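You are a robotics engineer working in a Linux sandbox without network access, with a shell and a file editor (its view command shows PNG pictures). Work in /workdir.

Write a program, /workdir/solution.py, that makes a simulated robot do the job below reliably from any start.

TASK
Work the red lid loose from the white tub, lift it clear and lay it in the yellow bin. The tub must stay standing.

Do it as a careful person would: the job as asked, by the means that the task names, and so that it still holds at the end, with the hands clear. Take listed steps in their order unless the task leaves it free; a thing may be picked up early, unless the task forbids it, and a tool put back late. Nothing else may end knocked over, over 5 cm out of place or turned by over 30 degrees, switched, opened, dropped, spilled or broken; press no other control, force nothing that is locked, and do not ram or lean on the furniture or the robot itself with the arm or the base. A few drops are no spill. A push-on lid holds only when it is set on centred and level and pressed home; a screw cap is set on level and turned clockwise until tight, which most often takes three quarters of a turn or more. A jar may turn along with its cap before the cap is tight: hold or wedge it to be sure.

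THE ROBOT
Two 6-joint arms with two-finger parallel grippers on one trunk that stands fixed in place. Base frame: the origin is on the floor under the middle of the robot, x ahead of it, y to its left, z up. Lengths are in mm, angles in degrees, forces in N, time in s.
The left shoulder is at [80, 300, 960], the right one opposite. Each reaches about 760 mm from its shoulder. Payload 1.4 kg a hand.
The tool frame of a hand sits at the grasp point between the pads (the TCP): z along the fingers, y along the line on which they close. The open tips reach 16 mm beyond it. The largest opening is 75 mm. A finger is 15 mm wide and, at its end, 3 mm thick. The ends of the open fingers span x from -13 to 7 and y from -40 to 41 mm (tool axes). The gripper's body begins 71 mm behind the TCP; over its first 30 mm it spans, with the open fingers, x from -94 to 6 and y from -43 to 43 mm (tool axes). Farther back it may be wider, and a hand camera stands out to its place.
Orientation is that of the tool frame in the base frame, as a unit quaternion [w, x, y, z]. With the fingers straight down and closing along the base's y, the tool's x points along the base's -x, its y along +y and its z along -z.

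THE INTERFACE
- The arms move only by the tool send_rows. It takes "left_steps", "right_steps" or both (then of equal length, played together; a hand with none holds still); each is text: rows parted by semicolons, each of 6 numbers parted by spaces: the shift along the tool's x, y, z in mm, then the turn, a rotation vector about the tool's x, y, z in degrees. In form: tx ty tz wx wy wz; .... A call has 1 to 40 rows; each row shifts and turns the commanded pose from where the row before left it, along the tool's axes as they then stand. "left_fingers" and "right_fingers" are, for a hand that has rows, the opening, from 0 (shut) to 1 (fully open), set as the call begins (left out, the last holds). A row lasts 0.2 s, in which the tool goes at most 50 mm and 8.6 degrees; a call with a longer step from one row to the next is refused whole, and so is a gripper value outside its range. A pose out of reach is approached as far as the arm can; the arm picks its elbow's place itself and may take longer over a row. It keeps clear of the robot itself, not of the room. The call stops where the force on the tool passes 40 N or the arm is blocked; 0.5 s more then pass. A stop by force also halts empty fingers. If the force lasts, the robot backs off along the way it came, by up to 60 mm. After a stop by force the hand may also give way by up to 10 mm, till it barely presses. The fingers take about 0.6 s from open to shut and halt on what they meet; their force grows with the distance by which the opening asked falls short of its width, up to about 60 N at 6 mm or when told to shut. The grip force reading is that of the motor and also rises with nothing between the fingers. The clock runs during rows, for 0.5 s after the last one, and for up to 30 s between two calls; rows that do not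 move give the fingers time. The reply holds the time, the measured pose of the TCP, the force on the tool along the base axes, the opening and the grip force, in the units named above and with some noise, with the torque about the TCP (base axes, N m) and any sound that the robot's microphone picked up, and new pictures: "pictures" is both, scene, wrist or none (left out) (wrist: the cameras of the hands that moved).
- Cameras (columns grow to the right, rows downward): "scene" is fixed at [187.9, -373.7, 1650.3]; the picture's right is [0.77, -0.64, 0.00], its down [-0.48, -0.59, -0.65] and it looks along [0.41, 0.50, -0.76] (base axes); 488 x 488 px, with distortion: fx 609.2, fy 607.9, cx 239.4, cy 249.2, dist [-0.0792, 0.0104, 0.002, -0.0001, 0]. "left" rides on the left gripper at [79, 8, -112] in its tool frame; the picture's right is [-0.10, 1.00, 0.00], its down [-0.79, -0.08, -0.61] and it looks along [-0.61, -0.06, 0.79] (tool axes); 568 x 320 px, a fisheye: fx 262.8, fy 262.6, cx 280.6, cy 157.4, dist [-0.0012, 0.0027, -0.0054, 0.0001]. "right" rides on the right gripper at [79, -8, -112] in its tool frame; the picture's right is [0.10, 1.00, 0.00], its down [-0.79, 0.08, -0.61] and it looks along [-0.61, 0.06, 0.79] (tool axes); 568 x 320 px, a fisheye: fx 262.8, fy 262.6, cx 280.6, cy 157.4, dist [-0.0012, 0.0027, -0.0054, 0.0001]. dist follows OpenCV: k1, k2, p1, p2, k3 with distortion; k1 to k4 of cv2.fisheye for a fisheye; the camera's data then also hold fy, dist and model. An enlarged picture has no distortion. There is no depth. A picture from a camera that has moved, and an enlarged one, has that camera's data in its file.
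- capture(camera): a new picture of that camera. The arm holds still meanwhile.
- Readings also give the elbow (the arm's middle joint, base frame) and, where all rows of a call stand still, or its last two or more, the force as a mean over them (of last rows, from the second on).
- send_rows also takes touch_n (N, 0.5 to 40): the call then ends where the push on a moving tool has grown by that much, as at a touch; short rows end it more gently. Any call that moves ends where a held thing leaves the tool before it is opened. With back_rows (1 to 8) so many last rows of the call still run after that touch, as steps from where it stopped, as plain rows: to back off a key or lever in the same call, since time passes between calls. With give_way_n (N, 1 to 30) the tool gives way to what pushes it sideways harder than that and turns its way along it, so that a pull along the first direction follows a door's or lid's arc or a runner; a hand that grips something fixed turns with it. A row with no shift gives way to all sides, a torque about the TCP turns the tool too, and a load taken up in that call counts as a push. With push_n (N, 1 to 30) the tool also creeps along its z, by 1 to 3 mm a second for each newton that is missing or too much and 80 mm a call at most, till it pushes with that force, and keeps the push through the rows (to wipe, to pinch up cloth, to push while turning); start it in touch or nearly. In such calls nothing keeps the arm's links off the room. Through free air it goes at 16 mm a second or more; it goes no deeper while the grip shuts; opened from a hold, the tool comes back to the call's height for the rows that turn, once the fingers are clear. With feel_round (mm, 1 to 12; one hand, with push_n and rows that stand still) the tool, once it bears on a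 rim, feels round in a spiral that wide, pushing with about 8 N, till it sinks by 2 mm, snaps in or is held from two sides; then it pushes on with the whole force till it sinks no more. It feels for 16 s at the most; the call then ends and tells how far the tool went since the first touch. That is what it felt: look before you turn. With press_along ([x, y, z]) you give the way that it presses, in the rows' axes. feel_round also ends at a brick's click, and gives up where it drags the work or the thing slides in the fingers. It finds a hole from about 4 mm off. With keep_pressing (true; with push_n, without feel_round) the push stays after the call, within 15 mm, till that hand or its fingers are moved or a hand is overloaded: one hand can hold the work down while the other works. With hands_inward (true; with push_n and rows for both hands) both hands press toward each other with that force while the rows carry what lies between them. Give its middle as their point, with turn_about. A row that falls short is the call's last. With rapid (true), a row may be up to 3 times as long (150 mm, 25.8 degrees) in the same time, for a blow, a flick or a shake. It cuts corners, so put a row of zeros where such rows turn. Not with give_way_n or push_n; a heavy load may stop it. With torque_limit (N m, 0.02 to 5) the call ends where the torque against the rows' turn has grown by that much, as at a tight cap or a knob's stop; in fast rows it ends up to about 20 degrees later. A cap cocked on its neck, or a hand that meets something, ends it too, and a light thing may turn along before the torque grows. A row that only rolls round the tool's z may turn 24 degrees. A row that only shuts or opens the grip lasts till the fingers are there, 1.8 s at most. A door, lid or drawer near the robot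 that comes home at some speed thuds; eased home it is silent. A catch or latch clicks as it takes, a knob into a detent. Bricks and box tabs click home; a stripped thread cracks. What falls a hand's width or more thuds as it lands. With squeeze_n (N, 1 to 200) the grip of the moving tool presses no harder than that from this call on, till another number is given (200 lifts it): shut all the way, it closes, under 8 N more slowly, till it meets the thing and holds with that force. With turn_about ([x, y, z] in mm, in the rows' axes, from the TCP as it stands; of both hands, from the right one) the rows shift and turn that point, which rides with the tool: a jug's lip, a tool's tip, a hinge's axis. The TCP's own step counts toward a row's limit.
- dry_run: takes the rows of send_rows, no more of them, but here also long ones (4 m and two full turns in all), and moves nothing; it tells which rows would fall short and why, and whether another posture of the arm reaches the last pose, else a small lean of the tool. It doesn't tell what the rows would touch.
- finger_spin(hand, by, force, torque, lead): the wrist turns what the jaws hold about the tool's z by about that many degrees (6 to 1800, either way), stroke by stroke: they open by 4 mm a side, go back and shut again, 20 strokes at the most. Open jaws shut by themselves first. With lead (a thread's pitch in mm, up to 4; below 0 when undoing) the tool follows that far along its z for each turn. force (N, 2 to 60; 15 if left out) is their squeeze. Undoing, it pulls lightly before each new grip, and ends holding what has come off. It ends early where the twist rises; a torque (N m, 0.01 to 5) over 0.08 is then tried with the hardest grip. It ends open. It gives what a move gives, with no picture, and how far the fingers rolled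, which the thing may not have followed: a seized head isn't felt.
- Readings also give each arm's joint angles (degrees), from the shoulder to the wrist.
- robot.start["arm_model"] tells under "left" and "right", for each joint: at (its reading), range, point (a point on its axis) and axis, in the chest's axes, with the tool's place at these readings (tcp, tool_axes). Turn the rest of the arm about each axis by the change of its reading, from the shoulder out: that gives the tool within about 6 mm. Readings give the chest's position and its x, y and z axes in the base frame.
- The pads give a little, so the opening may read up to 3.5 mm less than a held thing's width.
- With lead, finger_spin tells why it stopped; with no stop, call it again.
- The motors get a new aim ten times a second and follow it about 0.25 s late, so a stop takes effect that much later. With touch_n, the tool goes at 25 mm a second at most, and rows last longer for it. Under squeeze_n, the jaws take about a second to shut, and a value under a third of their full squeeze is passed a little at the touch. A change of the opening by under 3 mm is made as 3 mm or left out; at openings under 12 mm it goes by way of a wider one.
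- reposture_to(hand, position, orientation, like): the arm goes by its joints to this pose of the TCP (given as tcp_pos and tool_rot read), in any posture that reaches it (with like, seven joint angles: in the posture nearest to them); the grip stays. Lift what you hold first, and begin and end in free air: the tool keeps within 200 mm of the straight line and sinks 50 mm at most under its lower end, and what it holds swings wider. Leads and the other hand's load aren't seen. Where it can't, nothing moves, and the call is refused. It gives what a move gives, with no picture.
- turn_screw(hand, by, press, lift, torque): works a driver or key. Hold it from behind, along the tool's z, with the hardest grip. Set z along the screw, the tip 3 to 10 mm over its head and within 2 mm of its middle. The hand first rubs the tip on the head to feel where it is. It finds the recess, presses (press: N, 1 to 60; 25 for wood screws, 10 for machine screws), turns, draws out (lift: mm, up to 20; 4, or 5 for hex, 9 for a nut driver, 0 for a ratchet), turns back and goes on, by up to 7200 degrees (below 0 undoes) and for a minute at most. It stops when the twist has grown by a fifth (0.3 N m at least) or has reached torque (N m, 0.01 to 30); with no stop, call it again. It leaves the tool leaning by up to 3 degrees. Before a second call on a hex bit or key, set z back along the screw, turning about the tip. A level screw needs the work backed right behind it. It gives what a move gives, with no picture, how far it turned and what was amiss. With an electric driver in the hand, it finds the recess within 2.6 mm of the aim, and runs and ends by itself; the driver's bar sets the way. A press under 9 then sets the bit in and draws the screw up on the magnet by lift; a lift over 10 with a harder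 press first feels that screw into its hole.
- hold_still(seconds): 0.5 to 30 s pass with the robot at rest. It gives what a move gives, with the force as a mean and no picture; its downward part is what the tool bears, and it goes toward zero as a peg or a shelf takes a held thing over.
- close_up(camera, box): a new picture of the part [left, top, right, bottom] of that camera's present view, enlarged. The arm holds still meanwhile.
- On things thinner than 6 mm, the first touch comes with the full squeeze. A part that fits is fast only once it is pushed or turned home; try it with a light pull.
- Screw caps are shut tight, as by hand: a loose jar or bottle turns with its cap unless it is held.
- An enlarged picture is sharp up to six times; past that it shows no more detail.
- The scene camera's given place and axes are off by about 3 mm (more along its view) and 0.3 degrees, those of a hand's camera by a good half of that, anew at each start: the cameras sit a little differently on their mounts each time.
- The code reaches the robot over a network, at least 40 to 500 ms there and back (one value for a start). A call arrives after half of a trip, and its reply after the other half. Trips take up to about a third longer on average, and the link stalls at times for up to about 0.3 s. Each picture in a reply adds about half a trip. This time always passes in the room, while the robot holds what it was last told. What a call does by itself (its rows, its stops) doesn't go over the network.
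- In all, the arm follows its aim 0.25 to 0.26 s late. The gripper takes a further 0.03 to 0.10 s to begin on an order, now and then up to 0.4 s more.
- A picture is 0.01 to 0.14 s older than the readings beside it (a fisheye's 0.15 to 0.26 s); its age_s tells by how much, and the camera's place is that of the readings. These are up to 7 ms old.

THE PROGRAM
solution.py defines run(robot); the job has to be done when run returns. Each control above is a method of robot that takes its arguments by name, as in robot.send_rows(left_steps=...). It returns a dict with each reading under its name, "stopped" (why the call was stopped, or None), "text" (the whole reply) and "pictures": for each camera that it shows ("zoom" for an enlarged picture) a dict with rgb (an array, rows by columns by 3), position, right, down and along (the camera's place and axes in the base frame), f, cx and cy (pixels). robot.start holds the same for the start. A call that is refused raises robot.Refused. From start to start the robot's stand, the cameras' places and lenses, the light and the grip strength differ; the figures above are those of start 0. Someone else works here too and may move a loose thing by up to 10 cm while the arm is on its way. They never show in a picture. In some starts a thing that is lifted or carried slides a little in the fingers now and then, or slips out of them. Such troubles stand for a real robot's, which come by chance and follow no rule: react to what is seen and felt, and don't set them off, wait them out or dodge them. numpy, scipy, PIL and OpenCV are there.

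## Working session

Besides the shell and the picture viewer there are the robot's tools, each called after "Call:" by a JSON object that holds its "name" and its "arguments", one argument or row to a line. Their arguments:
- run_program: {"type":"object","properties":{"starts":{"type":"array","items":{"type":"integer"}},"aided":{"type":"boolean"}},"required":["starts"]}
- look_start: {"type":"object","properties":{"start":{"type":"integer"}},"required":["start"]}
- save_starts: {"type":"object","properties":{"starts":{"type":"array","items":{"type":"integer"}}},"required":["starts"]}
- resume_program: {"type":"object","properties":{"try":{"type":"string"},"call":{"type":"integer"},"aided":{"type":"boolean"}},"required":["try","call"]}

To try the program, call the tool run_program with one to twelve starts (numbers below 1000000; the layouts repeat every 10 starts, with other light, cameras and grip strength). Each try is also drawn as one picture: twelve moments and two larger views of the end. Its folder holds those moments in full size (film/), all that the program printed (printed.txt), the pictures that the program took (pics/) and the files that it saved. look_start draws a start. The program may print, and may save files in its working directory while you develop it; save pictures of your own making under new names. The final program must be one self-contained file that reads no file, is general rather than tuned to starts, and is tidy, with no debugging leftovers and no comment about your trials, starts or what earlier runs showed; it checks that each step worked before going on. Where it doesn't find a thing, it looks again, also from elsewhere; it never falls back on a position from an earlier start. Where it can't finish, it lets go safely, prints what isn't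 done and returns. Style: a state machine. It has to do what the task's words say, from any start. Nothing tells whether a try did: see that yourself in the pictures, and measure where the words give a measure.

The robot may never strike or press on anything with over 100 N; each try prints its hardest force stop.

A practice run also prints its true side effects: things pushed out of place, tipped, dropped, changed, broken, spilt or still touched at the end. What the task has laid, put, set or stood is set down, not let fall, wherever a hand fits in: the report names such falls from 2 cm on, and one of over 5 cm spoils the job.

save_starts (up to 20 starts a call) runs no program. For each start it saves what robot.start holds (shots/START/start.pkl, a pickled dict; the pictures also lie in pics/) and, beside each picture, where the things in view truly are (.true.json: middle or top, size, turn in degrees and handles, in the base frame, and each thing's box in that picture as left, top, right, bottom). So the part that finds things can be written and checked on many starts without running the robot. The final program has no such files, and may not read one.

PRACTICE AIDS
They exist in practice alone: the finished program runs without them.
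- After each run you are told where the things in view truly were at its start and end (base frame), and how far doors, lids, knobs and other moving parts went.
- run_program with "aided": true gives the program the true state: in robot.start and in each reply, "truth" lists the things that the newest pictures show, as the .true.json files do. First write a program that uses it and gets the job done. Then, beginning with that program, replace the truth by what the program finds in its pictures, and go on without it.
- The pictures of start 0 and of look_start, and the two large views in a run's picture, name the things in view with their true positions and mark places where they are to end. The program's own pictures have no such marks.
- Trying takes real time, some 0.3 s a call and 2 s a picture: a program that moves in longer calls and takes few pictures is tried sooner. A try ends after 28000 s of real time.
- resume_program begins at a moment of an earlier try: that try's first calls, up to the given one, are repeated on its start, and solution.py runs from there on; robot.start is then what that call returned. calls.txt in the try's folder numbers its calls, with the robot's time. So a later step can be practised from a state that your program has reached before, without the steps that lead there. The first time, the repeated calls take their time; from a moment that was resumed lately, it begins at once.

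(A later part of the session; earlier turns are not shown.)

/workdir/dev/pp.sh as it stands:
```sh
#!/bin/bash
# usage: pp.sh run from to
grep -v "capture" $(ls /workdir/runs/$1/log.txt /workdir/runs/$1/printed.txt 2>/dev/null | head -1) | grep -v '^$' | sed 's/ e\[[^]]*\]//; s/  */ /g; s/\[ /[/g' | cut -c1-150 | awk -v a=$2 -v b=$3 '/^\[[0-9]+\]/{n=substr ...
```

Call:
{"name": "run_program", "arguments": {
  "starts": [14,15,16,17,18,19,20,21,22,23,24,25],
  "aided": true
}}

```text
start 14: the program ran to its end; ended at 111 s after 88 calls; force stops 0; side effects: none; picture: runs/038_start14/film.png
truly, at the start (base frame, mm): stock tub middle [600.0, 100.0, 850.0], turned 90.0 degrees; dispatch bin middle [640.0, -170.0, 840.0], turned 90.0 degrees; stock tub lid middle [600.0, 100.0, 898.0], turned 90.0 degrees; cut lining piece middle [659.0, 411.0, 800.0], its own corners [[805.0, 264.0, 800.0], [786.0, 564.0, 800.0], [523.0, 554.0, 800.0], [541.0, 254.0, 800.0]], 100% lying open; top thread cupboard drawer middle [621.0, 350.0, 630.0], slid to 0.0 (shut 0.0, open 308.0); impulse sealer cord middle [698.0, -552.0, 895.0]
truly, at the end (base frame, mm): stock tub middle [589.0, 106.0, 850.0], turned 102.0 degrees; dispatch bin middle [640.0, -170.0, 840.0], turned 90.0 degrees; stock tub lid middle [663.0, -173.0, 809.0], turned 53.0 degrees; cut lining piece middle [659.0, 411.0, 800.0], its own corners [[805.0, 264.0, 800.0], [786.0, 564.0, 800.0], [523.0, 554.0, 800.0], [541.0, 254.0, 800.0]], 100% lying open; impulse sealer cord middle [698.0, -552.0, 895.0]; top thread cupboard drawer middle [621.0, 350.0, 630.0], slid to 0.0 (shut 0.0, open 308.0); impulse sealer plug middle [888.0, -520.0, 1020.0], turned -90.0 degrees
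truly, parts that move: top thread cupboard drawer slides from 0 (shut) to 308 (open) mm: 0 at the start, 0 to 0 on the way, 0 at the end; right thread cupboard door turns from 0 (shut) to 108 (open) degrees: 0 at the start, 0 to 0 on the way, 0 at the end
 | pries 1 | None

start 15: the program ran to its end; ended at 104 s after 94 calls; force stops 0; side effects: none; picture: runs/038_start15/film.png
truly, at the start (base frame, mm): stock tub middle [650.0, 150.0, 850.0], turned 90.0 degrees; stock tub lid middle [650.0, 150.0, 898.0], turned 90.0 degrees; dispatch bin middle [690.0, -120.0, 840.0], turned 90.0 degrees; cut lining piece middle [709.0, 461.0, 800.0], its own corners [[855.0, 314.0, 800.0], [836.0, 614.0, 800.0], [573.0, 604.0, 800.0], [591.0, 304.0, 800.0]], 100% lying open; top thread cupboard drawer middle [671.0, 400.0, 630.0], slid to 0.0 (shut 0.0, open 308.0); impulse sealer cord middle [748.0, -502.0, 895.0]; impulse sealer middle [480.0, -730.0, 925.0], turned 90.0 degrees
truly, at the end (base frame, mm): stock tub middle [652.0, 149.0, 850.0], turned 92.0 degrees; dispatch bin middle [687.0, -120.0, 840.0], turned 90.0 degrees; stock tub lid middle [711.0, -120.0, 809.0], turned 48.0 degrees; cut lining piece middle [709.0, 461.0, 800.0], its own corners [[855.0, 314.0, 800.0], [836.0, 614.0, 800.0], [573.0, 604.0, 800.0], [591.0, 304.0, 800.0]], 100% lying open; impulse sealer cord middle [748.0, -502.0, 895.0]; top thread cupboard drawer middle [671.0, 400.0, 630.0], slid to 0.0 (shut 0.0, open 308.0); impulse sealer plug middle [938.0, -470.0, 1020.0], turned -90.0 degrees
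truly, parts that move: top thread cupboard drawer slides from 0 (shut) to 308 (open) mm: 0 at the start, 0 to 0 on the way, 0 at the end; right thread cupboard door turns from 0 (shut) to 108 (open) degrees: 0 at the start, 0 to 0 on the way, 0 at the end
 | pries 1 | None

start 16: the program ran to its end; ended at 224 s after 142 calls; force stops 0; side effects: stock tub was pushed out of place; picture: runs/038_start16/film.png
truly, at the start (base frame, mm): stock tub middle [650.0, 50.0, 850.0], turned 90.0 degrees; dispatch bin middle [690.0, -220.0, 840.0], turned 90.0 degrees; cut lining piece middle [709.0, 361.0, 800.0], its own corners [[855.0, 214.0, 800.0], [836.0, 514.0, 800.0], [573.0, 504.0, 800.0], [591.0, 204.0, 800.0]], 100% lying open; stock tub lid middle [650.0, 50.0, 898.0], turned 90.0 degrees; top thread cupboard drawer middle [671.0, 300.0, 630.0], slid to 0.0 (shut 0.0, open 308.0)
truly, at the end (base frame, mm): stock tub middle [743.0, 86.0, 850.0], turned 146.0 degrees; stock tub lid middle [731.0, 84.0, 902.0], turned 51.0 degrees; dispatch bin middle [704.0, -231.0, 840.0], turned 90.0 degrees; cut lining piece middle [712.0, 374.0, 800.0], its own corners [[857.0, 226.0, 800.0], [840.0, 526.0, 800.0], [576.0, 517.0, 800.0], [594.0, 217.0, 800.0]], 100% lying open; top thread cupboard drawer middle [671.0, 300.0, 630.0], slid to 0.0 (shut 0.0, open 308.0)
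truly, parts that move: top thread cupboard drawer slides from 0 (shut) to 308 (open) mm: 0 at the start, 0 to 0 on the way, 0 at the end
the lid is not in the fingers; a move ended early (stopped in row 2 (right hand): the held thing left the tool; the commanded pose is now the measured one); the lid is not in the fingers | pries 1 | the lid is not in the bin

start 17: the program ran to its end; ended at 142 s after 90 calls; force stops 0; side effects: none; picture: runs/038_start17/film.png
truly, at the start (base frame, mm): stock tub middle [650.0, 100.0, 850.0], turned 90.0 degrees; stock tub lid middle [650.0, 100.0, 898.0], turned 90.0 degrees; dispatch bin middle [690.0, -170.0, 840.0], turned 90.0 degrees; cut lining piece middle [709.0, 411.0, 800.0], its own corners [[855.0, 264.0, 800.0], [836.0, 564.0, 800.0], [573.0, 554.0, 800.0], [591.0, 254.0, 800.0]], 100% lying open; top thread cupboard drawer middle [671.0, 350.0, 630.0], slid to 0.0 (shut 0.0, open 308.0); impulse sealer cord middle [748.0, -552.0, 895.0]
truly, at the end (base frame, mm): stock tub middle [651.0, 97.0, 850.0], turned 91.0 degrees; dispatch bin middle [689.0, -170.0, 840.0], turned 90.0 degrees; stock tub lid middle [715.0, -172.0, 809.0], turned 49.0 degrees; cut lining piece middle [709.0, 411.0, 800.0], its own corners [[855.0, 264.0, 800.0], [836.0, 564.0, 800.0], [573.0, 554.0, 800.0], [591.0, 254.0, 800.0]], 100% lying open; impulse sealer cord middle [748.0, -552.0, 895.0]; top thread cupboard drawer middle [671.0, 350.0, 630.0], slid to 0.0 (shut 0.0, open 308.0); impulse sealer plug middle [938.0, -520.0, 1020.0], turned -90.0 degrees
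truly, parts that move: top thread cupboard drawer slides from 0 (shut) to 308 (open) mm: 0 at the start, 0 to 0 on the way, 0 at the end; right thread cupboard door turns from 0 (shut) to 108 (open) degrees: 0 at the start, 0 to 0 on the way, 0 at the end
 | pries 1 | None

start 18: the program ran to its end; ended at 117 s after 99 calls; force stops 0; side effects: none; picture: runs/038_start18/film.png
truly, at the start (base frame, mm): stock tub middle [600.0, 100.0, 850.0], turned 90.0 degrees; dispatch bin middle [640.0, -170.0, 840.0], turned 90.0 degrees; stock tub lid middle [600.0, 100.0, 898.0], turned 90.0 degrees; cut lining piece middle [659.0, 411.0, 800.0], its own corners [[805.0, 264.0, 800.0], [786.0, 564.0, 800.0], [523.0, 554.0, 800.0], [541.0, 254.0, 800.0]], 100% lying open; top thread cupboard drawer middle [621.0, 350.0, 630.0], slid to 0.0 (shut 0.0, open 308.0); impulse sealer cord middle [698.0, -552.0, 895.0]
truly, at the end (base frame, mm): stock tub middle [599.0, 101.0, 850.0], turned 91.0 degrees; dispatch bin middle [640.0, -170.0, 840.0], turned 90.0 degrees; stock tub lid middle [666.0, -174.0, 809.0], turned 43.0 degrees; cut lining piece middle [659.0, 411.0, 800.0], its own corners [[805.0, 264.0, 800.0], [786.0, 564.0, 800.0], [523.0, 554.0, 800.0], [541.0, 254.0, 800.0]], 100% lying open; impulse sealer cord middle [698.0, -552.0, 895.0]; top thread cupboard drawer middle [621.0, 350.0, 630.0], slid to 0.0 (shut 0.0, open 308.0); impulse sealer plug middle [888.0, -520.0, 1020.0], turned -90.0 degrees
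truly, parts that move: top thread cupboard drawer slides from 0 (shut) to 308 (open) mm: 0 at the start, 0 to 0 on the way, 0 at the end; right thread cupboard door turns from 0 (shut) to 108 (open) degrees: 0 at the start, 0 to 0 on the way, 0 at the end
 | pries 1 | None

start 19: the program ran to its end; ended at 104 s after 94 calls; force stops 0; side effects: none; picture: runs/038_start19/film.png
truly, at the start (base frame, mm): stock tub middle [650.0, 150.0, 850.0], turned 90.0 degrees; stock tub lid middle [650.0, 150.0, 898.0], turned 90.0 degrees; dispatch bin middle [690.0, -120.0, 840.0], turned 90.0 degrees; cut lining piece middle [709.0, 461.0, 800.0], its own corners [[855.0, 314.0, 800.0], [836.0, 614.0, 800.0], [573.0, 604.0, 800.0], [591.0, 304.0, 800.0]], 100% lying open; top thread cupboard drawer middle [671.0, 400.0, 630.0], slid to 0.0 (shut 0.0, open 308.0); impulse sealer cord middle [748.0, -502.0, 895.0]; impulse sealer middle [480.0, -730.0, 925.0], turned 90.0 degrees
truly, at the end (base frame, mm): stock tub middle [650.0, 150.0, 850.0], turned 90.0 degrees; dispatch bin middle [690.0, -120.0, 840.0], turned 90.0 degrees; stock tub lid middle [713.0, -121.0, 809.0], turned 45.0 degrees; cut lining piece middle [709.0, 461.0, 800.0], its own corners [[855.0, 315.0, 800.0], [836.0, 614.0, 800.0], [573.0, 604.0, 800.0], [592.0, 304.0, 800.0]], 100% lying open; impulse sealer cord middle [748.0, -502.0, 895.0]; top thread cupboard drawer middle [671.0, 400.0, 630.0], slid to 0.0 (shut 0.0, open 308.0); impulse sealer plug middle [938.0, -470.0, 1020.0], turned -90.0 degrees
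truly, parts that move: top thread cupboard drawer slides from 0 (shut) to 308 (open) mm: 0 at the start, 0 to 0 on the way, 0 at the end; right thread cupboard door turns from 0 (shut) to 108 (open) degrees: 0 at the start, 0 to 0 on the way, 0 at the end
 | pries 1 | None

start 20: the program ran to its end; ended at 100 s after 93 calls; force stops 0; side effects: none; picture: runs/038_start20/film.png
truly, at the start (base frame, mm): stock tub middle [600.0, 100.0, 850.0], turned 90.0 degrees; dispatch bin middle [640.0, -170.0, 840.0], turned 90.0 degrees; stock tub lid middle [600.0, 100.0, 898.0], turned 90.0 degrees; cut lining piece middle [659.0, 411.0, 800.0], its own corners [[805.0, 264.0, 800.0], [786.0, 564.0, 800.0], [523.0, 554.0, 800.0], [541.0, 254.0, 800.0]], 100% lying open; top thread cupboard drawer middle [621.0, 350.0, 630.0], slid to 0.0 (shut 0.0, open 308.0); impulse sealer cord middle [698.0, -552.0, 895.0]
truly, at the end (base frame, mm): stock tub middle [599.0, 104.0, 850.0], turned 94.0 degrees; dispatch bin middle [640.0, -170.0, 840.0], turned 90.0 degrees; stock tub lid middle [665.0, -172.0, 809.0], turned 45.0 degrees; cut lining piece middle [659.0, 411.0, 800.0], its own corners [[805.0, 264.0, 800.0], [786.0, 564.0, 800.0], [523.0, 554.0, 800.0], [541.0, 254.0, 800.0]], 100% lying open; impulse sealer cord middle [698.0, -552.0, 895.0]; top thread cupboard drawer middle [621.0, 350.0, 630.0], slid to 0.0 (shut 0.0, open 308.0); impulse sealer plug middle [888.0, -520.0, 1020.0], turned -90.0 degrees
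truly, parts that move: top thread cupboard drawer slides from 0 (shut) to 308 (open) mm: 0 at the start, 0 to 0 on the way, 0 at the end; right thread cupboard door turns from 0 (shut) to 108 (open) degrees: 0 at the start, 0 to 0 on the way, 0 at the end
 | pries 1 | None

start 21: the program ran to its end; ended at 257 s after 213 calls; force stops 0; side effects: none; picture: runs/038_start21/film.png
truly, at the start (base frame, mm): stock tub middle [650.0, 150.0, 850.0], turned 90.0 degrees; stock tub lid middle [650.0, 150.0, 898.0], turned 90.0 degrees; dispatch bin middle [690.0, -120.0, 840.0], turned 90.0 degrees; cut lining piece middle [709.0, 461.0, 800.0], its own corners [[855.0, 314.0, 800.0], [836.0, 614.0, 800.0], [573.0, 604.0, 800.0], [591.0, 304.0, 800.0]], 100% lying open; top thread cupboard drawer middle [671.0, 400.0, 630.0], slid to 0.0 (shut 0.0, open 308.0); impulse sealer cord middle [748.0, -502.0, 895.0]; impulse sealer middle [480.0, -730.0, 925.0], turned 90.0 degrees
truly, at the end (base frame, mm): stock tub middle [651.0, 153.0, 850.0], turned 95.0 degrees; dispatch bin middle [690.0, -120.0, 840.0], turned 90.0 degrees; stock tub lid middle [718.0, -122.0, 809.0], turned 49.0 degrees; cut lining piece middle [710.0, 464.0, 800.0], its own corners [[857.0, 318.0, 800.0], [836.0, 618.0, 800.0], [572.0, 605.0, 800.0], [595.0, 305.0, 800.0]], 100% lying open; impulse sealer cord middle [748.0, -502.0, 895.0]; top thread cupboard drawer middle [671.0, 400.0, 630.0], slid to 0.0 (shut 0.0, open 308.0); impulse sealer plug middle [938.0, -470.0, 1020.0], turned -90.0 degrees
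truly, parts that move: top thread cupboard drawer slides from 0 (shut) to 308 (open) mm: 0 at the start, 0 to 0 on the way, 0 at the end; right thread cupboard door turns from 0 (shut) to 108 (open) degrees: 0 at the start, 0 to 0 on the way, 0 at the end
the lid has not come loose | pries 4 | None

start 22: the program ran to its end; ended at 169 s after 153 calls; force stops 0; side effects: none; picture: runs/038_start22/film.png
truly, at the start (base frame, mm): stock tub middle [650.0, 50.0, 850.0], turned 90.0 degrees; dispatch bin middle [690.0, -220.0, 840.0], turned 90.0 degrees; cut lining piece middle [709.0, 361.0, 800.0], its own corners [[855.0, 214.0, 800.0], [836.0, 514.0, 800.0], [573.0, 504.0, 800.0], [591.0, 204.0, 800.0]], 100% lying open; stock tub lid middle [650.0, 50.0, 898.0], turned 90.0 degrees; top thread cupboard drawer middle [671.0, 300.0, 630.0], slid to 0.0 (shut 0.0, open 308.0)
truly, at the end (base frame, mm): stock tub middle [653.0, 48.0, 850.0], turned 91.0 degrees; dispatch bin middle [690.0, -220.0, 840.0], turned 90.0 degrees; stock tub lid middle [715.0, -220.0, 809.0], turned 49.0 degrees; cut lining piece middle [714.0, 384.0, 800.0], its own corners [[856.0, 233.0, 800.0], [845.0, 533.0, 800.0], [581.0, 529.0, 800.0], [593.0, 229.0, 800.0]], 100% lying open; impulse sealer cord middle [748.0, -602.0, 895.0]; top thread cupboard drawer middle [671.0, 300.0, 630.0], slid to 0.0 (shut 0.0, open 308.0); impulse sealer plug middle [938.0, -570.0, 1020.0], turned -90.0 degrees
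truly, parts that move: top thread cupboard drawer slides from 0 (shut) to 308 (open) mm: 0 at the start, 0 to 0 on the way, 0 at the end; right thread cupboard door turns from 0 (shut) to 108 (open) degrees: 0 at the start, 0 to 0 on the way, 0 at the end
 | pries 3 | None

start 23: the program ran to its end; ended at 129 s after 95 calls; force stops 0; side effects: none; picture: runs/038_start23/film.png
truly, at the start (base frame, mm): stock tub middle [650.0, 100.0, 850.0], turned 90.0 degrees; stock tub lid middle [650.0, 100.0, 898.0], turned 90.0 degrees; dispatch bin middle [690.0, -170.0, 840.0], turned 90.0 degrees; cut lining piece middle [709.0, 411.0, 800.0], its own corners [[855.0, 264.0, 800.0], [836.0, 564.0, 800.0], [573.0, 554.0, 800.0], [591.0, 254.0, 800.0]], 100% lying open; top thread cupboard drawer middle [671.0, 350.0, 630.0], slid to 0.0 (shut 0.0, open 308.0); impulse sealer cord middle [748.0, -552.0, 895.0]
truly, at the end (base frame, mm): stock tub middle [653.0, 104.0, 850.0], turned 92.0 degrees; dispatch bin middle [690.0, -170.0, 840.0], turned 90.0 degrees; stock tub lid middle [716.0, -172.0, 809.0], turned 46.0 degrees; cut lining piece middle [709.0, 411.0, 800.0], its own corners [[855.0, 264.0, 800.0], [836.0, 564.0, 800.0], [573.0, 554.0, 800.0], [591.0, 254.0, 800.0]], 100% lying open; impulse sealer cord middle [748.0, -552.0, 895.0]; top thread cupboard drawer middle [671.0, 350.0, 630.0], slid to 0.0 (shut 0.0, open 308.0); impulse sealer plug middle [938.0, -520.0, 1020.0], turned -90.0 degrees
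truly, parts that move: top thread cupboard drawer slides from 0 (shut) to 308 (open) mm: 0 at the start, 0 to 0 on the way, 0 at the end; right thread cupboard door turns from 0 (shut) to 108 (open) degrees: 0 at the start, 0 to 0 on the way, 0 at the end
 | pries 1 | None

start 24: the program ran to its end; ended at 104 s after 87 calls; force stops 0; side effects: none; picture: runs/038_start24/film.png
truly, at the start (base frame, mm): stock tub middle [600.0, 100.0, 850.0], turned 90.0 degrees; dispatch bin middle [640.0, -170.0, 840.0], turned 90.0 degrees; stock tub lid middle [600.0, 100.0, 898.0], turned 90.0 degrees; cut lining piece middle [659.0, 411.0, 800.0], its own corners [[805.0, 264.0, 800.0], [786.0, 564.0, 800.0], [523.0, 554.0, 800.0], [541.0, 254.0, 800.0]], 100% lying open; top thread cupboard drawer middle [621.0, 350.0, 630.0], slid to 0.0 (shut 0.0, open 308.0); sealer timer middle [385.0, -685.0, 901.0], turned to 0.0 degrees (shut 0.0, open 180.0); impulse sealer cord middle [698.0, -552.0, 895.0]
truly, at the end (base frame, mm): stock tub middle [598.0, 104.0, 850.0], turned 93.0 degrees; dispatch bin middle [640.0, -170.0, 840.0], turned 90.0 degrees; stock tub lid middle [663.0, -174.0, 809.0], turned 41.0 degrees; cut lining piece middle [659.0, 411.0, 800.0], its own corners [[805.0, 264.0, 800.0], [786.0, 564.0, 800.0], [523.0, 554.0, 800.0], [541.0, 254.0, 800.0]], 100% lying open; impulse sealer cord middle [698.0, -552.0, 895.0]; top thread cupboard drawer middle [621.0, 350.0, 630.0], slid to 0.0 (shut 0.0, open 308.0); impulse sealer plug middle [888.0, -520.0, 1020.0], turned -90.0 degrees
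truly, parts that move: top thread cupboard drawer slides from 0 (shut) to 308 (open) mm: 0 at the start, 0 to 0 on the way, 0 at the end; sealer timer turns from 0 (shut) to 180 (open) degrees: 0 at the start, 0 to 0 on the way, 0 at the end; right thread cupboard door turns from 0 (shut) to 108 (open) degrees: 0 at the start, 0 to 0 on the way, 0 at the end
 | pries 1 | None

start 25: the program ran to its end; ended at 99 s after 96 calls; force stops 0; side effects: none; picture: runs/038_start25/film.png
truly, at the start (base frame, mm): stock tub middle [650.0, 150.0, 850.0], turned 90.0 degrees; stock tub lid middle [650.0, 150.0, 898.0], turned 90.0 degrees; dispatch bin middle [690.0, -120.0, 840.0], turned 90.0 degrees; cut lining piece middle [709.0, 461.0, 800.0], its own corners [[855.0, 314.0, 800.0], [836.0, 614.0, 800.0], [573.0, 604.0, 800.0], [591.0, 304.0, 800.0]], 100% lying open; top thread cupboard drawer middle [671.0, 400.0, 630.0], slid to 0.0 (shut 0.0, open 308.0); impulse sealer cord middle [748.0, -502.0, 895.0]; impulse sealer middle [480.0, -730.0, 925.0], turned 90.0 degrees
truly, at the end (base frame, mm): stock tub middle [653.0, 152.0, 850.0], turned 91.0 degrees; dispatch bin middle [690.0, -120.0, 840.0], turned 90.0 degrees; stock tub lid middle [714.0, -120.0, 809.0], turned 47.0 degrees; cut lining piece middle [709.0, 461.0, 800.0], its own corners [[855.0, 314.0, 800.0], [836.0, 614.0, 800.0], [573.0, 604.0, 800.0], [591.0, 304.0, 800.0]], 100% lying open; impulse sealer cord middle [748.0, -502.0, 895.0]; top thread cupboard drawer middle [671.0, 400.0, 630.0], slid to 0.0 (shut 0.0, open 308.0); impulse sealer plug middle [938.0, -470.0, 1020.0], turned -90.0 degrees
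truly, parts that move: top thread cupboard drawer slides from 0 (shut) to 308 (open) mm: 0 at the start, 0 to 0 on the way, 0 at the end; right thread cupboard door turns from 0 (shut) to 108 (open) degrees: 0 at the start, 0 to 0 on the way, 0 at the end
 | pries 1 | None
```

```bash
cd /workdir; dev/pp.sh 038_start16 0 200 | cut -c1-135 | grep -v "grip<pry" | head -170
```

```text
 T tub [650 50 850] t0 y90 lid [650 50 898] t0 y90 bin [690 -220 840] t0 y90
[1] 2s move<park l p[330.8 179.3 1036.3] a[-29.8 60.1 0.2] F[0.5 1.3 -3.1] w75.0 g0
[1] 2s move<park r p[333.3 -181.2 1034.9] a[29.5 60.5 0.1] F[-1. -1. -4.1] w75.0 g0
 find_lid [642.6 49. 899.5] t0 rot[-0.1 0. 0. ] cost 1.6 mis 0.15 seen 0.98
 find_bin [682.3 -220.8 800.8] t0 rot[0. 0. 0.4] cost 2.2 mis 0.00 seen 0.82
 PLAN [45. 0. -90. 80. 0.] [-65. 0. -111. -93. 17.] skew [0. 0. 0.] [0. 0. 0.] off []
[3] 7s move<stage l p[540.4 169.5 991.6] a[-45.8 28.6 -81.2] F[-7.6 -2. -0.8] w0.0 g35
[3] 7s move<stage r p[539.6 -74.8 996.9] a[31.2 27.7 -80.6] F[-4.9 -2.7 0.5] w32.4 g0
[4] 9s move<stage l p[572.4 149.7 943. ] a[-64.8 4.2 -90. ] F[-4.4 -0.9 1. ] w0.0 g34
[4] 9s move<stage r p[568.1 -50.3 942. ] a[45. 4.4 -89.5] F[-3.3 -1.1 2.7] w32.4 g0
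 find_lid [675.8 43.3 869.9] t6 rot[0.6 6.1 0. ] cost 5.1 mis 0.22 seen 0.98
 find_lid [644.5 44.9 917.9] t4 rot[-0.2 -4.3 0. ] cost 4.2 mis 0.19 seen 0.98
 PLAN [45. 0. -90. 85. 0.] [-60. 0. -111. -88. 17.] skew [2.9 0.2 -3.2] [-3.1 0.4 -5.2] off [array([40.2, -6.3, -17.3]), array([-0.2, -
[8] 13s move<stage l p[603.6 139.2 928.4] a[-60.2 3.5 -89.2] F[-3.9 -0.2 1.5] w0.0 g35
[8] 13s move<stage r p[570.4 -53.7 956. ] a[44.8 4.3 -89.6] F[0.8 0.6 0.4] w32.4 g0
 find_lid [642.5 44.3 912.6] t0 rot[-0.1 -0.3 0. ] cost 5.6 mis 0.27 seen 0.95
[10] 15s creep<take_rim r p[589.3 -53. 943.7] a[45.2 2.5 -89.6] F[-4.4 -1.8 3.3] w32.4 g0
[11] 16s creep<take_rim r p[607.9 -53.5 929.6] a[45.1 1. -89.9] F[-3.6 -2.3 1.2] w32.4 g0
[12] 17s creep<take_rim r p[627.6 -52.7 914.2] a[44.9 -0.5 -90.1] F[-5.9 -1.7 4.2] w32.4 g0
 track_lid [640.9 44. 911.7] t0 rot[0.1 -0.3 0. ] cost 3.3 mis 0.19 seen 1.00
[14] 19s creep<take_rim r p[627.6 -47.3 911.7] a[45.1 -0.2 -89.9] F[-2.4 -2. 2. ] w32.4 g0
[15] 20s creep<take_rim r p[628.2 -41.3 914.6] a[45. -0.5 -89.9] F[-2. -1.6 2. ] w32.4 g0
[16] 22s creep<take_rim r p[626.6 -34.8 913.1] a[44.6 -0.5 -90. ] F[-3.7 -2.4 2.2] w32.4 g0
[17] 23s creep<take_rim r p[626.8 -29.2 910.9] a[44.9 0. -90.3] F[-3.5 -1.8 1.9] w32.4 g0
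 track_lid [639. 47.6 912.7] t0 rot[0.2 -0.3 0. ] cost 5.5 mis 0.27 seen 1.01
[19] 26s grip<take_rim r p[627.4 -28.5 911.7] a[44.8 0.1 -90.3] F[-2.9 -1.5 2.4] w0.0 g35
 T tub [650 52 850] t0 y90 lid [650 52 898] t0 y90
Trouble: the lid is not in the fingers
[21] 28s clear_hands<recover l p[603.6 139.4 928.2] a[-60.2 3.5 -89.2] F[0.1 0.2 -0.4] w0.0 g34
[21] 28s clear_hands<recover r p[627.7 -28.9 912.2] a[44.9 0. -90.3] F[0.5 -0.3 0.4] w0.0 g35
[22] 30s grip<clear_hands r p[627.7 -29. 912.1] a[44.9 0. -90.3] F[-0.2 -0.2 0.3] w32.0 g0
[23] 32s move<clear_hands l p[541.5 171.1 986.1] a[-45.8 28.1 -81.8] F[1.7 0.6 -3.2] w0.0 g34
[24] 34s move<clear_hands r p[623.2 -51.8 899.1] a[44.8 1.3 -89.7] F[3.8 1.5 -3. ] w32.0 g0
[25] 36s move<clear_hands r p[571.7 -56.4 951.9] a[45.1 4. -89.7] F[2.7 1. -2.2] w32.0 g0
[26] 38s move<clear_hands r p[538.9 -72.8 982.7] a[31.8 28.6 -80.9] F[-0.5 -0.4 -3. ] w32.0 g0
[27] 42s move<park l p[329.8 180.4 1039.2] a[-30.2 60.4 -0.6] F[-1.6 2.3 -3.9] w0.0 g34
[27] 42s move<park r p[331.6 -179.5 1035.1] a[30.2 60.8 -0.2] F[-0.3 1.9 -1.8] w32.0 g0
 find_lid [642. 49.5 901. ] t0 rot[-0.1 0.1 0. ] cost 2.0 mis 0.14 seen 0.98
 find_bin [683.4 -220. 799.6] t0 rot[0. 0. 0.3] cost 7.6 mis 0.01 seen 0.81
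 PLAN [45. 0. -90. 80. 0.] [-65. 0. -111. -93. 17.] skew [3. 0.2 -3.4] [-3.1 0.4 -5.2] off []
[29] 47s move<stage l p[538.7 171.1 994.4] a[-45.5 28.5 -80.8] F[-9. -2.2 -1.6] w0.0 g34
[29] 47s move<stage r p[537.4 -72.7 993.2] a[31.3 28.4 -80.8] F[-6.6 -3.5 -0.7] w32.0 g0
[30] 49s move<stage l p[570.8 149.8 946.4] a[-64.6 4.1 -90. ] F[-5.1 0.3 1. ] w0.0 g34
[30] 49s move<stage r p[565.7 -49.7 942.2] a[45.1 4.3 -89.7] F[-4. -1.1 1.9] w32.0 g0
 find_lid [680.5 45.4 881.5] t0 rot[0.1 0.2 0. ] cost 3.3 mis 0.23 seen 0.98
 find_lid [642.2 46.3 912.9] t0 rot[0.2 0.2 0. ] cost 5.0 mis 0.24 seen 0.98
 PLAN [45. 0. -90. 80. 0.] [-60. 0. -111. -88. 17.] skew [3. 0.2 -3.2] [-3.2 0.4 -5.4] off [array([38.7, -4.1, -19.1]), array([0.3, -3.
[34] 53s move<stage l p[597.9 142. 926.2] a[-60.3 4.3 -89.9] F[-3.9 0.6 2.1] w0.0 g35
[34] 53s move<stage r p[568. -53.4 949. ] a[44.9 4.4 -90. ] F[1. 1. -2.7] w32.0 g0
 find_lid [642.8 46.9 913.2] t0 rot[-0. -0.1 0. ] cost 5.6 mis 0.30 seen 0.97
[36] 54s creep<take_rim r p[585.2 -51.1 938.1] a[44.8 2.6 -90.1] F[-3.9 -0.8 2.2] w32.0 g0
[37] 56s creep<take_rim r p[602. -52.1 926.2] a[45.3 1.3 -89.9] F[-5.8 -1.9 4.8] w32.0 g0
[38] 57s creep<take_rim r p[621.2 -49.9 917.7] a[45.1 -0.5 -90.2] F[-5.3 -1.3 4.1] w32.0 g0
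[39] 59s creep<take_rim r p[618.7 -48.6 908. ] a[45.2 0.3 -89.9] F[1.6 -0.1 1.7] w32.0 g0
[40] 61s creep<take_rim r p[620. -51.5 911.5] a[44.6 0.2 -89.9] F[0.1 0.6 0.2] w32.0 g0
 track_lid [640.8 47.2 913. ] t1 rot[0.4 -0.5 0. ] cost 3.9 mis 0.22 seen 0.99
[42] 63s creep<take_rim r p[619.9 -47.7 911.3] a[44.9 0.2 -89.8] F[-3. -2. 3.1] w32.0 g0
[43] 64s creep<take_rim r p[619.9 -41. 913.5] a[44.9 -0.2 -90. ] F[-2.6 -1.5 1. ] w32.0 g0
[44] 66s creep<take_rim r p[620.9 -35.8 909.8] a[44.5 0.6 -89.8] F[-5.6 -2.9 3.2] w32.0 g0
[45] 67s creep<take_rim r p[622.1 -30.6 912.3] a[44.9 -0.1 -90.1] F[-3.7 -2.1 0.7] w32.0 g0
[46] 68s creep<take_rim r p[622.3 -24.1 915. ] a[45. -0.3 -90.2] F[-3. -1.2 2.2] w32.0 g0
[47] 70s creep<take_rim r p[622.7 -26.5 907.5] a[44.9 0.4 -89.8] F[-1.9 -0.5 1.1] w32.0 g0
[48] 72s creep<take_rim r p[619.5 -24.9 908.9] a[45.4 0.2 -89.9] F[2.5 1. -5.2] w32.0 g0
[49] 73s creep<take_rim r p[622.5 -25.1 912.9] a[45. -0.1 -89.9] F[-2. -1.2 -2.7] w32.0 g0
 track_lid [639.9 48.7 913.8] t1 rot[0.4 -0.5 0. ] cost 6.0 mis 0.22 seen 1.01
[51] 76s grip<take_rim r p[623.2 -25.1 914.4] a[45. -0.4 -90. ] F[0. 0.3 -0.8] w9.7 g50
 find_held_lid [639.9 48.5 914.2] t1 rot[0.9 -0.1 -45. ] cost 19.8 mis 0.47 seen 1.06
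 find_lid [677.2 44.2 880.5] t0 rot[0.1 0.1 0. ] cost 7.0 mis 0.26 seen 0.99
[55] 79s creep<pry_loose l p[618.2 143.4 909.6] a[-59.7 2.8 -95.6] F[-6.8 -1. 4.2] w0.0 g34
[56] 80s creep<pry_loose l p[637. 142. 893.8] a[-60.1 1.7 -99.8] F[-9.5 0.4 4.2] w0.0 g34
 track_lid [676.6 41.8 881.7] t1 rot[-0.6 0.5 0. ] cost 11.1 mis 0.18 seen 0.85
[58] 82s creep<pry_loose l p[655.6 143.5 882.6] a[-60.3 0.5 -104.7] F[3.4 1. -0.5] w0.0 g35
 T lid [651 52 898] t0 y90
[59] 83s creep<pry_loose l p[672.2 143.2 865.8] a[-60.1 -0.3 -110.5] F[-6.9 -0.9 4.4] w0.0 g35
 T tub [650 52 851] t0 y90
[60] 85s creep<pry_loose l p[669.9 144.4 863.3] a[-60. -0.4 -110.3] F[6.2 0.6 -3.6] w0.0 g34
 track_lid [681.9 46.1 881.4] t0 rot[0.1 -0.2 0. ] cost 7.8 mis 0.24 seen 0.65
[62] 87s creep<pry_loose l p[672. 141.1 864.1] a[-60.2 -0.4 -110.4] F[-5.3 0.7 2.2] w0.0 g35
[63] 88s creep<pry_loose l p[674.3 135. 863.7] a[-59.8 -0.4 -110.3] F[4.3 1.2 -2.2] w0.0 g35
 T tub [651 52 851] t0 y90
[64] 90s creep<pry_loose l p[674.7 130.1 862. ] a[-59.9 -0.1 -110.7] F[-5.7 0.3 2.1] w0.0 g34
[65] 91s creep<pry_loose l p[677.8 127.1 863.6] a[-60. 0.1 -111.2] F[-6.7 -0.3 3.3] w0.0 g34
[66] 94s brace<pry_loose l p[675.1 122.3 863.3] a[-60.8 -0.1 -110.9] F[0.6 4.3 -0.3] w0.0 g35
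[66] 94s brace<pry_loose r p[620.7 -20.1 913.8] a[46. -0.3 -90.1] F[-0.4 -3.7 2.4] w9.7 g50
 T tub [649 53 851] t0 y91 lid [649 53 898] t0 y91
[67] 97s brace<pry_loose l p[673.8 120. 863.9] a[-61.2 -0.1 -111. ] F[3.5 11.9 -2. ] w0.0 g35
[67] 97s brace<pry_loose r p[619. -16.2 913.3] a[46.5 -0.3 -89.9] F[0.1 -9.8 2.5] w9.7 g50
 T tub [649 53 850] t0 y91
[68] 99s brace<pry_loose l p[669.3 109.5 864.5] a[-62.4 -0.2 -110.8] F[6.6 14.5 -3.6] w0.0 g35
 T tub [649 44 850] t0 y94 lid [649 44 898] t0 y94
 T tub [650 44 853] t1 y94 lid [650 43 900] t1 y94
 T tub [650 43 853] t1 y94 lid [650 43 901] t1 y94
 T lid [650 42 901] t1 y94
 T tub [650 43 854] t2 y94 lid [650 42 902] t2 y94
 T tub [650 43 855] t2 y95 lid [650 42 903] t2 y94
 T tub [650 43 856] t2 y95 lid [650 41 904] t2 y94
 T tub [651 43 857] t3 y95 lid [651 41 904] t3 y94
 T tub [651 42 856] t3 y95 lid [651 40 904] t3 y95
 T tub [651 42 857] t3 y95 lid [651 40 905] t3 y95
[78] 114s pry_loose l p[672.4 120.6 862. ] a[-61.3 0.3 -110.9] F[-1.6 -0.4 -0.7] w48.1 g0
[78] 114s pry_loose r p[625. -30.7 917.2] a[44.2 -1.2 -90.1] F[-3.1 -2.3 2.3] w9.7 g50
 T tub [648 48 859] t4 y96 lid [647 45 907] t4 y95
[79] 115s move<pry_loose l p[675.9 145.6 863.2] a[-59.9 0.1 -111. ] F[2. -0.8 -1.5] w48.2 g0
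 T tub [645 50 853] t3 y96 lid [645 48 901] t3 y96
[80] 118s move<pry_loose l p[598.4 141.1 920. ] a[-60.1 3.8 -90.4] F[4. 0.3 -2.8] w0.0 g36
 find_lid [672. 39.7 883.3] t3 rot[3. 0.6 0. ] cost 9.3 mis 0.24 seen 1.01
[83] 120s creep<pry_loose l p[613.6 139.8 907.3] a[-60. 1.8 -96.3] F[-7.2 -0.4 2.6] w0.0 g36
 T tub [645 51 853] t3 y96
[84] 122s creep<pry_loose l p[629.1 135.4 900.2] a[-60.2 1.8 -100.8] F[-4.5 0.2 2.5] w0.0 g37
 track_lid [669.4 35.6 888.7] t1 rot[-0.5 0.3 0. ] cost 12.7 mis 0.25 seen 0.85
[86] 124s creep<pry_loose l p[647.6 136.4 887.3] a[-60. 0.6 -105.1] F[-11.5 0.4 4.3] w0.0 g36
[87] 125s creep<pry_loose l p[664.1 137.9 868.2] a[-60.2 -0.3 -111.2] F[-9.5 -0.3 5.2] w0.0 g36
 T lid [645 49 901] t3 y96
 track_lid [675.7 44. 888.3] t0 rot[0.2 -0.3 0. ] cost 11.2 mis 0.23 seen 0.67
[89] 127s creep<pry_loose l p[666.1 133.6 867.8] a[-60.4 -0.1 -111. ] F[-8.1 0.5 4. ] w0.0 g36
 T lid [645 49 900] t3 y96
[90] 128s creep<pry_loose l p[669.3 127.4 868.8] a[-59.9 -0.3 -111.3] F[-6.5 0.2 2.3] w0.0 g36
[91] 130s creep<pry_loose l p[670. 123.9 867.8] a[-59.9 -0.2 -111. ] F[-8.7 0.5 2.1] w0.0 g36
[92] 132s brace<pry_loose l p[668.4 120.5 868.3] a[-60.4 -0.3 -110.7] F[0.2 4.2 -0.5] w0.0 g36
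[92] 132s brace<pry_loose r p[621.5 -22.9 912.3] a[45.6 -0.1 -89.9] F[0.7 -3.3 0.8] w9.7 g50
 T tub [643 53 853] t3 y97 lid [643 51 900] t3 y96
[93] 135s brace<pry_loose l p[665.7 118.4 868.3] a[-61. -0.5 -110.6] F[2.4 11.7 -2.4] w0.0 g36
[93] 135s brace<pry_loose r p[618.9 -19.1 912.1] a[46.1 -0.1 -90.2] F[-0.3 -12. 1.1] w9.7 g50
 T tub [642 53 852] t2 y97 lid [642 51 900] t2 y96
[94] 138s brace<pry_loose l p[662.3 109.3 868.8] a[-62.1 -0.6 -110.7] F[3.7 14.4 -3.7] w0.0 g36
 T tub [642 45 852] t2 y100 lid [643 43 900] t2 y99
 T tub [641 43 851] t1 y101 lid [641 43 899] t1 y100
 STOP stopped in row 2 (right hand): the held thing left the tool; the commanded pose is now the measured one
 | heard: pop
 | stopped in row 2 (right hand): the held thing left the tool; the commanded pose is now the measured one
 T tub [743 86 850] t0 y146 lid [731 84 902] t5 y51
Trouble: a move ended early (stopped in row 2 (right hand): the held thing left the tool; the commanded pose is now the measured one)
[97] 143s clear_hands<recover l p[613.8 40.1 873.1] a[-76.1 -1.7 -111.5] F[0. 0. -0.4] w13.0 g0
[97] 143s clear_hands<recover r p[597.9 19.1 921.1] a[51.9 -1.6 -91.6] F[2.2 0.6 -1.5] w0.0 g38
[98] 144s grip<clear_hands r p[597.9 19. 921.2] a[51.9 -1.6 -91.6] F[2.8 2.2 -2.5] w32.0 g0
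[99] 147s move<clear_hands l p[668.8 143.8 866.1] a[-60. 0. -110.9] F[-7.8 -0.8 2.7] w13.0 g0
[100] 150s move<clear_hands l p[596.6 132.5 928.2] a[-59.5 3.5 -89.8] F[5.8 0.2 -1.9] w13.0 g0
[101] 152s move<clear_hands l p[541.7 170.8 985.3] a[-45.2 28.3 -81.9] F[2.1 0.9 -2.9] w13.0 g0
[102] reposture_to {'hand': 'left', 'position': [541.7, 170.8, 985.3], 'like': [0.4, 22.4, 0.0, 97.7, 13.6, 54.9, 57.1], 'orientation':
[103] 156s move<clear_hands r p[619.2 -61.5 917.9] a[41.7 -1.7 -90.9] F[4.1 1.1 -3.6] w32.0 g0
[104] 158s move<clear_hands r p[572.9 -66.2 964.1] a[41.4 1. -90.8] F[2.4 0.7 -2.9] w32.0 g0
[105] 160s move<clear_hands r p[537.6 -82.6 997. ] a[27.5 25.6 -81.8] F[0.2 0.5 -5.2] w32.0 g0
[106] 164s move<park l p[331.5 181.7 1035.5] a[-30.2 60.4 -0.7] F[1.1 0.6 0.6] w13.0 g0
[106] 164s move<park r p[317.8 -178.1 1033.3] a[25.2 57.7 -1.5] F[0.1 -0.4 -1.8] w32.0 g0
 find_lid [716.2 71.4 913.9] t3 rot[0.7 -2.6 0. ] cost 8.9 mis 0.30 seen 0.98
 find_bin [683.5 -220. 799.6] t0 rot[0. 0. 0.2] cost 7.1 mis 0.06 seen 0.81
 PLAN [40. 0. -90. 80. 0.] [-55. 0. -111. -83. 17.] skew [3.1 0.2 -3.3] [-6.2 0.1 -4.4] off []
[108] 170s move<stage l p[594.4 176.9 1003.1] a[-38.4 28.7 -80.7] F[-6.8 -0.3 -1.2] w0.0 g38
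[108] 170s move<stage r p[601. -57.1 1021.7] a[23.9 25. -81.1] F[-2.2 0.5 0.4] w32.0 g0
[109] 172s move<stage l p[627. 158.4 957.5] a[-55.1 4.6 -90.2] F[-5.8 -1.1 0.8] w0.0 g38
[109] 172s move<stage r p[636. -38.2 973.4] a[36.1 1.5 -90.7] F[-6.5 -3.3 2.5] w32.0 g0
 find_lid [760. 76. 890.] t6 rot[-1.1 -6.1 0. ] cost 5.0 mis 0.18 seen 0.99
 find_lid [723.8 81.6 916.6] t6 rot[1. -5.5 0. ] cost 7.0 mis 0.25 seen 0.87
 PLAN [45. 0. -90. 85. 0.] [-45. 0. -111. -73. 17.] skew [8.1 0.4 -5.7] [-1.8 -0.3 0. ] off [array([35.8, 5.9, -39.2]), array([1.7, 9.1
[113] 176s move<stage l p[652.3 152.8 925.4] a[-44.9 3.5 -89.5] F[1.6 0.6 2.4] w0.0 g38
[113] 176s move<stage r p[646. -36.6 966.8] a[41.2 1.4 -90.9] F[-3.2 -1.2 2.6] w32.0 g0
 find_lid [722.3 84.2 904.1] t1 rot[-0.4 -0.9 0. ] cost 17.3 mis 0.27 seen 0.83
[115] 177s creep<take_rim r p[665.4 -40.5 956. ] a[41.2 0.6 -90.5] F[-5.2 -1.8 3.2] w32.0 g0
[116] 179s creep<take_rim r p[679.7 -27.6 940.2] a[42.5 0.1 -90.4] F[-5.5 -2.5 0.2] w32.0 g0
[117] 180s creep<take_rim r p[692.8 -19.6 921.7] a[43.8 0.2 -89.8] F[-8.1 -2.7 4.4] w32.0 g0
 T bin [692 -221 840] t0 y90
[118] 181s creep<take_rim r p[709.8 -22. 906.2] a[44.2 -0. -90.2] F[-11.6 -2.6 5.4] w32.0 g0
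 T bin [703 -229 840] t0 y90
[119] 183s creep<take_rim r p[710.4 -25.1 912.8] a[42.3 -2.4 -90.5] F[-3.2 -1.2 1.9] w32.0 g0
[120] 185s creep<take_rim r p[706.1 -15.7 917. ] a[44.3 -1.4 -90.4] F[5.3 1.3 -4.3] w32.0 g0
[121] 186s creep<take_rim r p[705.6 -14.3 912.5] a[44.6 -0.6 -90.3] F[-9.8 -4.6 4.7] w32.0 g0
[122] 188s creep<take_rim r p[706.5 -10.9 910. ] a[45.3 -0.4 -90.5] F[-6. -3.3 3.2] w32.0 g0
[123] 190s creep<take_rim r p[707.4 -20.5 909.3] a[42.6 -1.9 -90.6] F[-0.7 -0.2 3.1] w32.0 g0
 track_lid [716. 72.4 913.7] t1 rot[-0.1 0.7 0. ] cost 14.7 mis 0.31 seen 1.02
[125] 193s creep<take_rim r p[705.8 -19.5 917.6] a[42.7 -2.2 -90.7] F[4.2 1.2 -4.4] w32.0 g0
```

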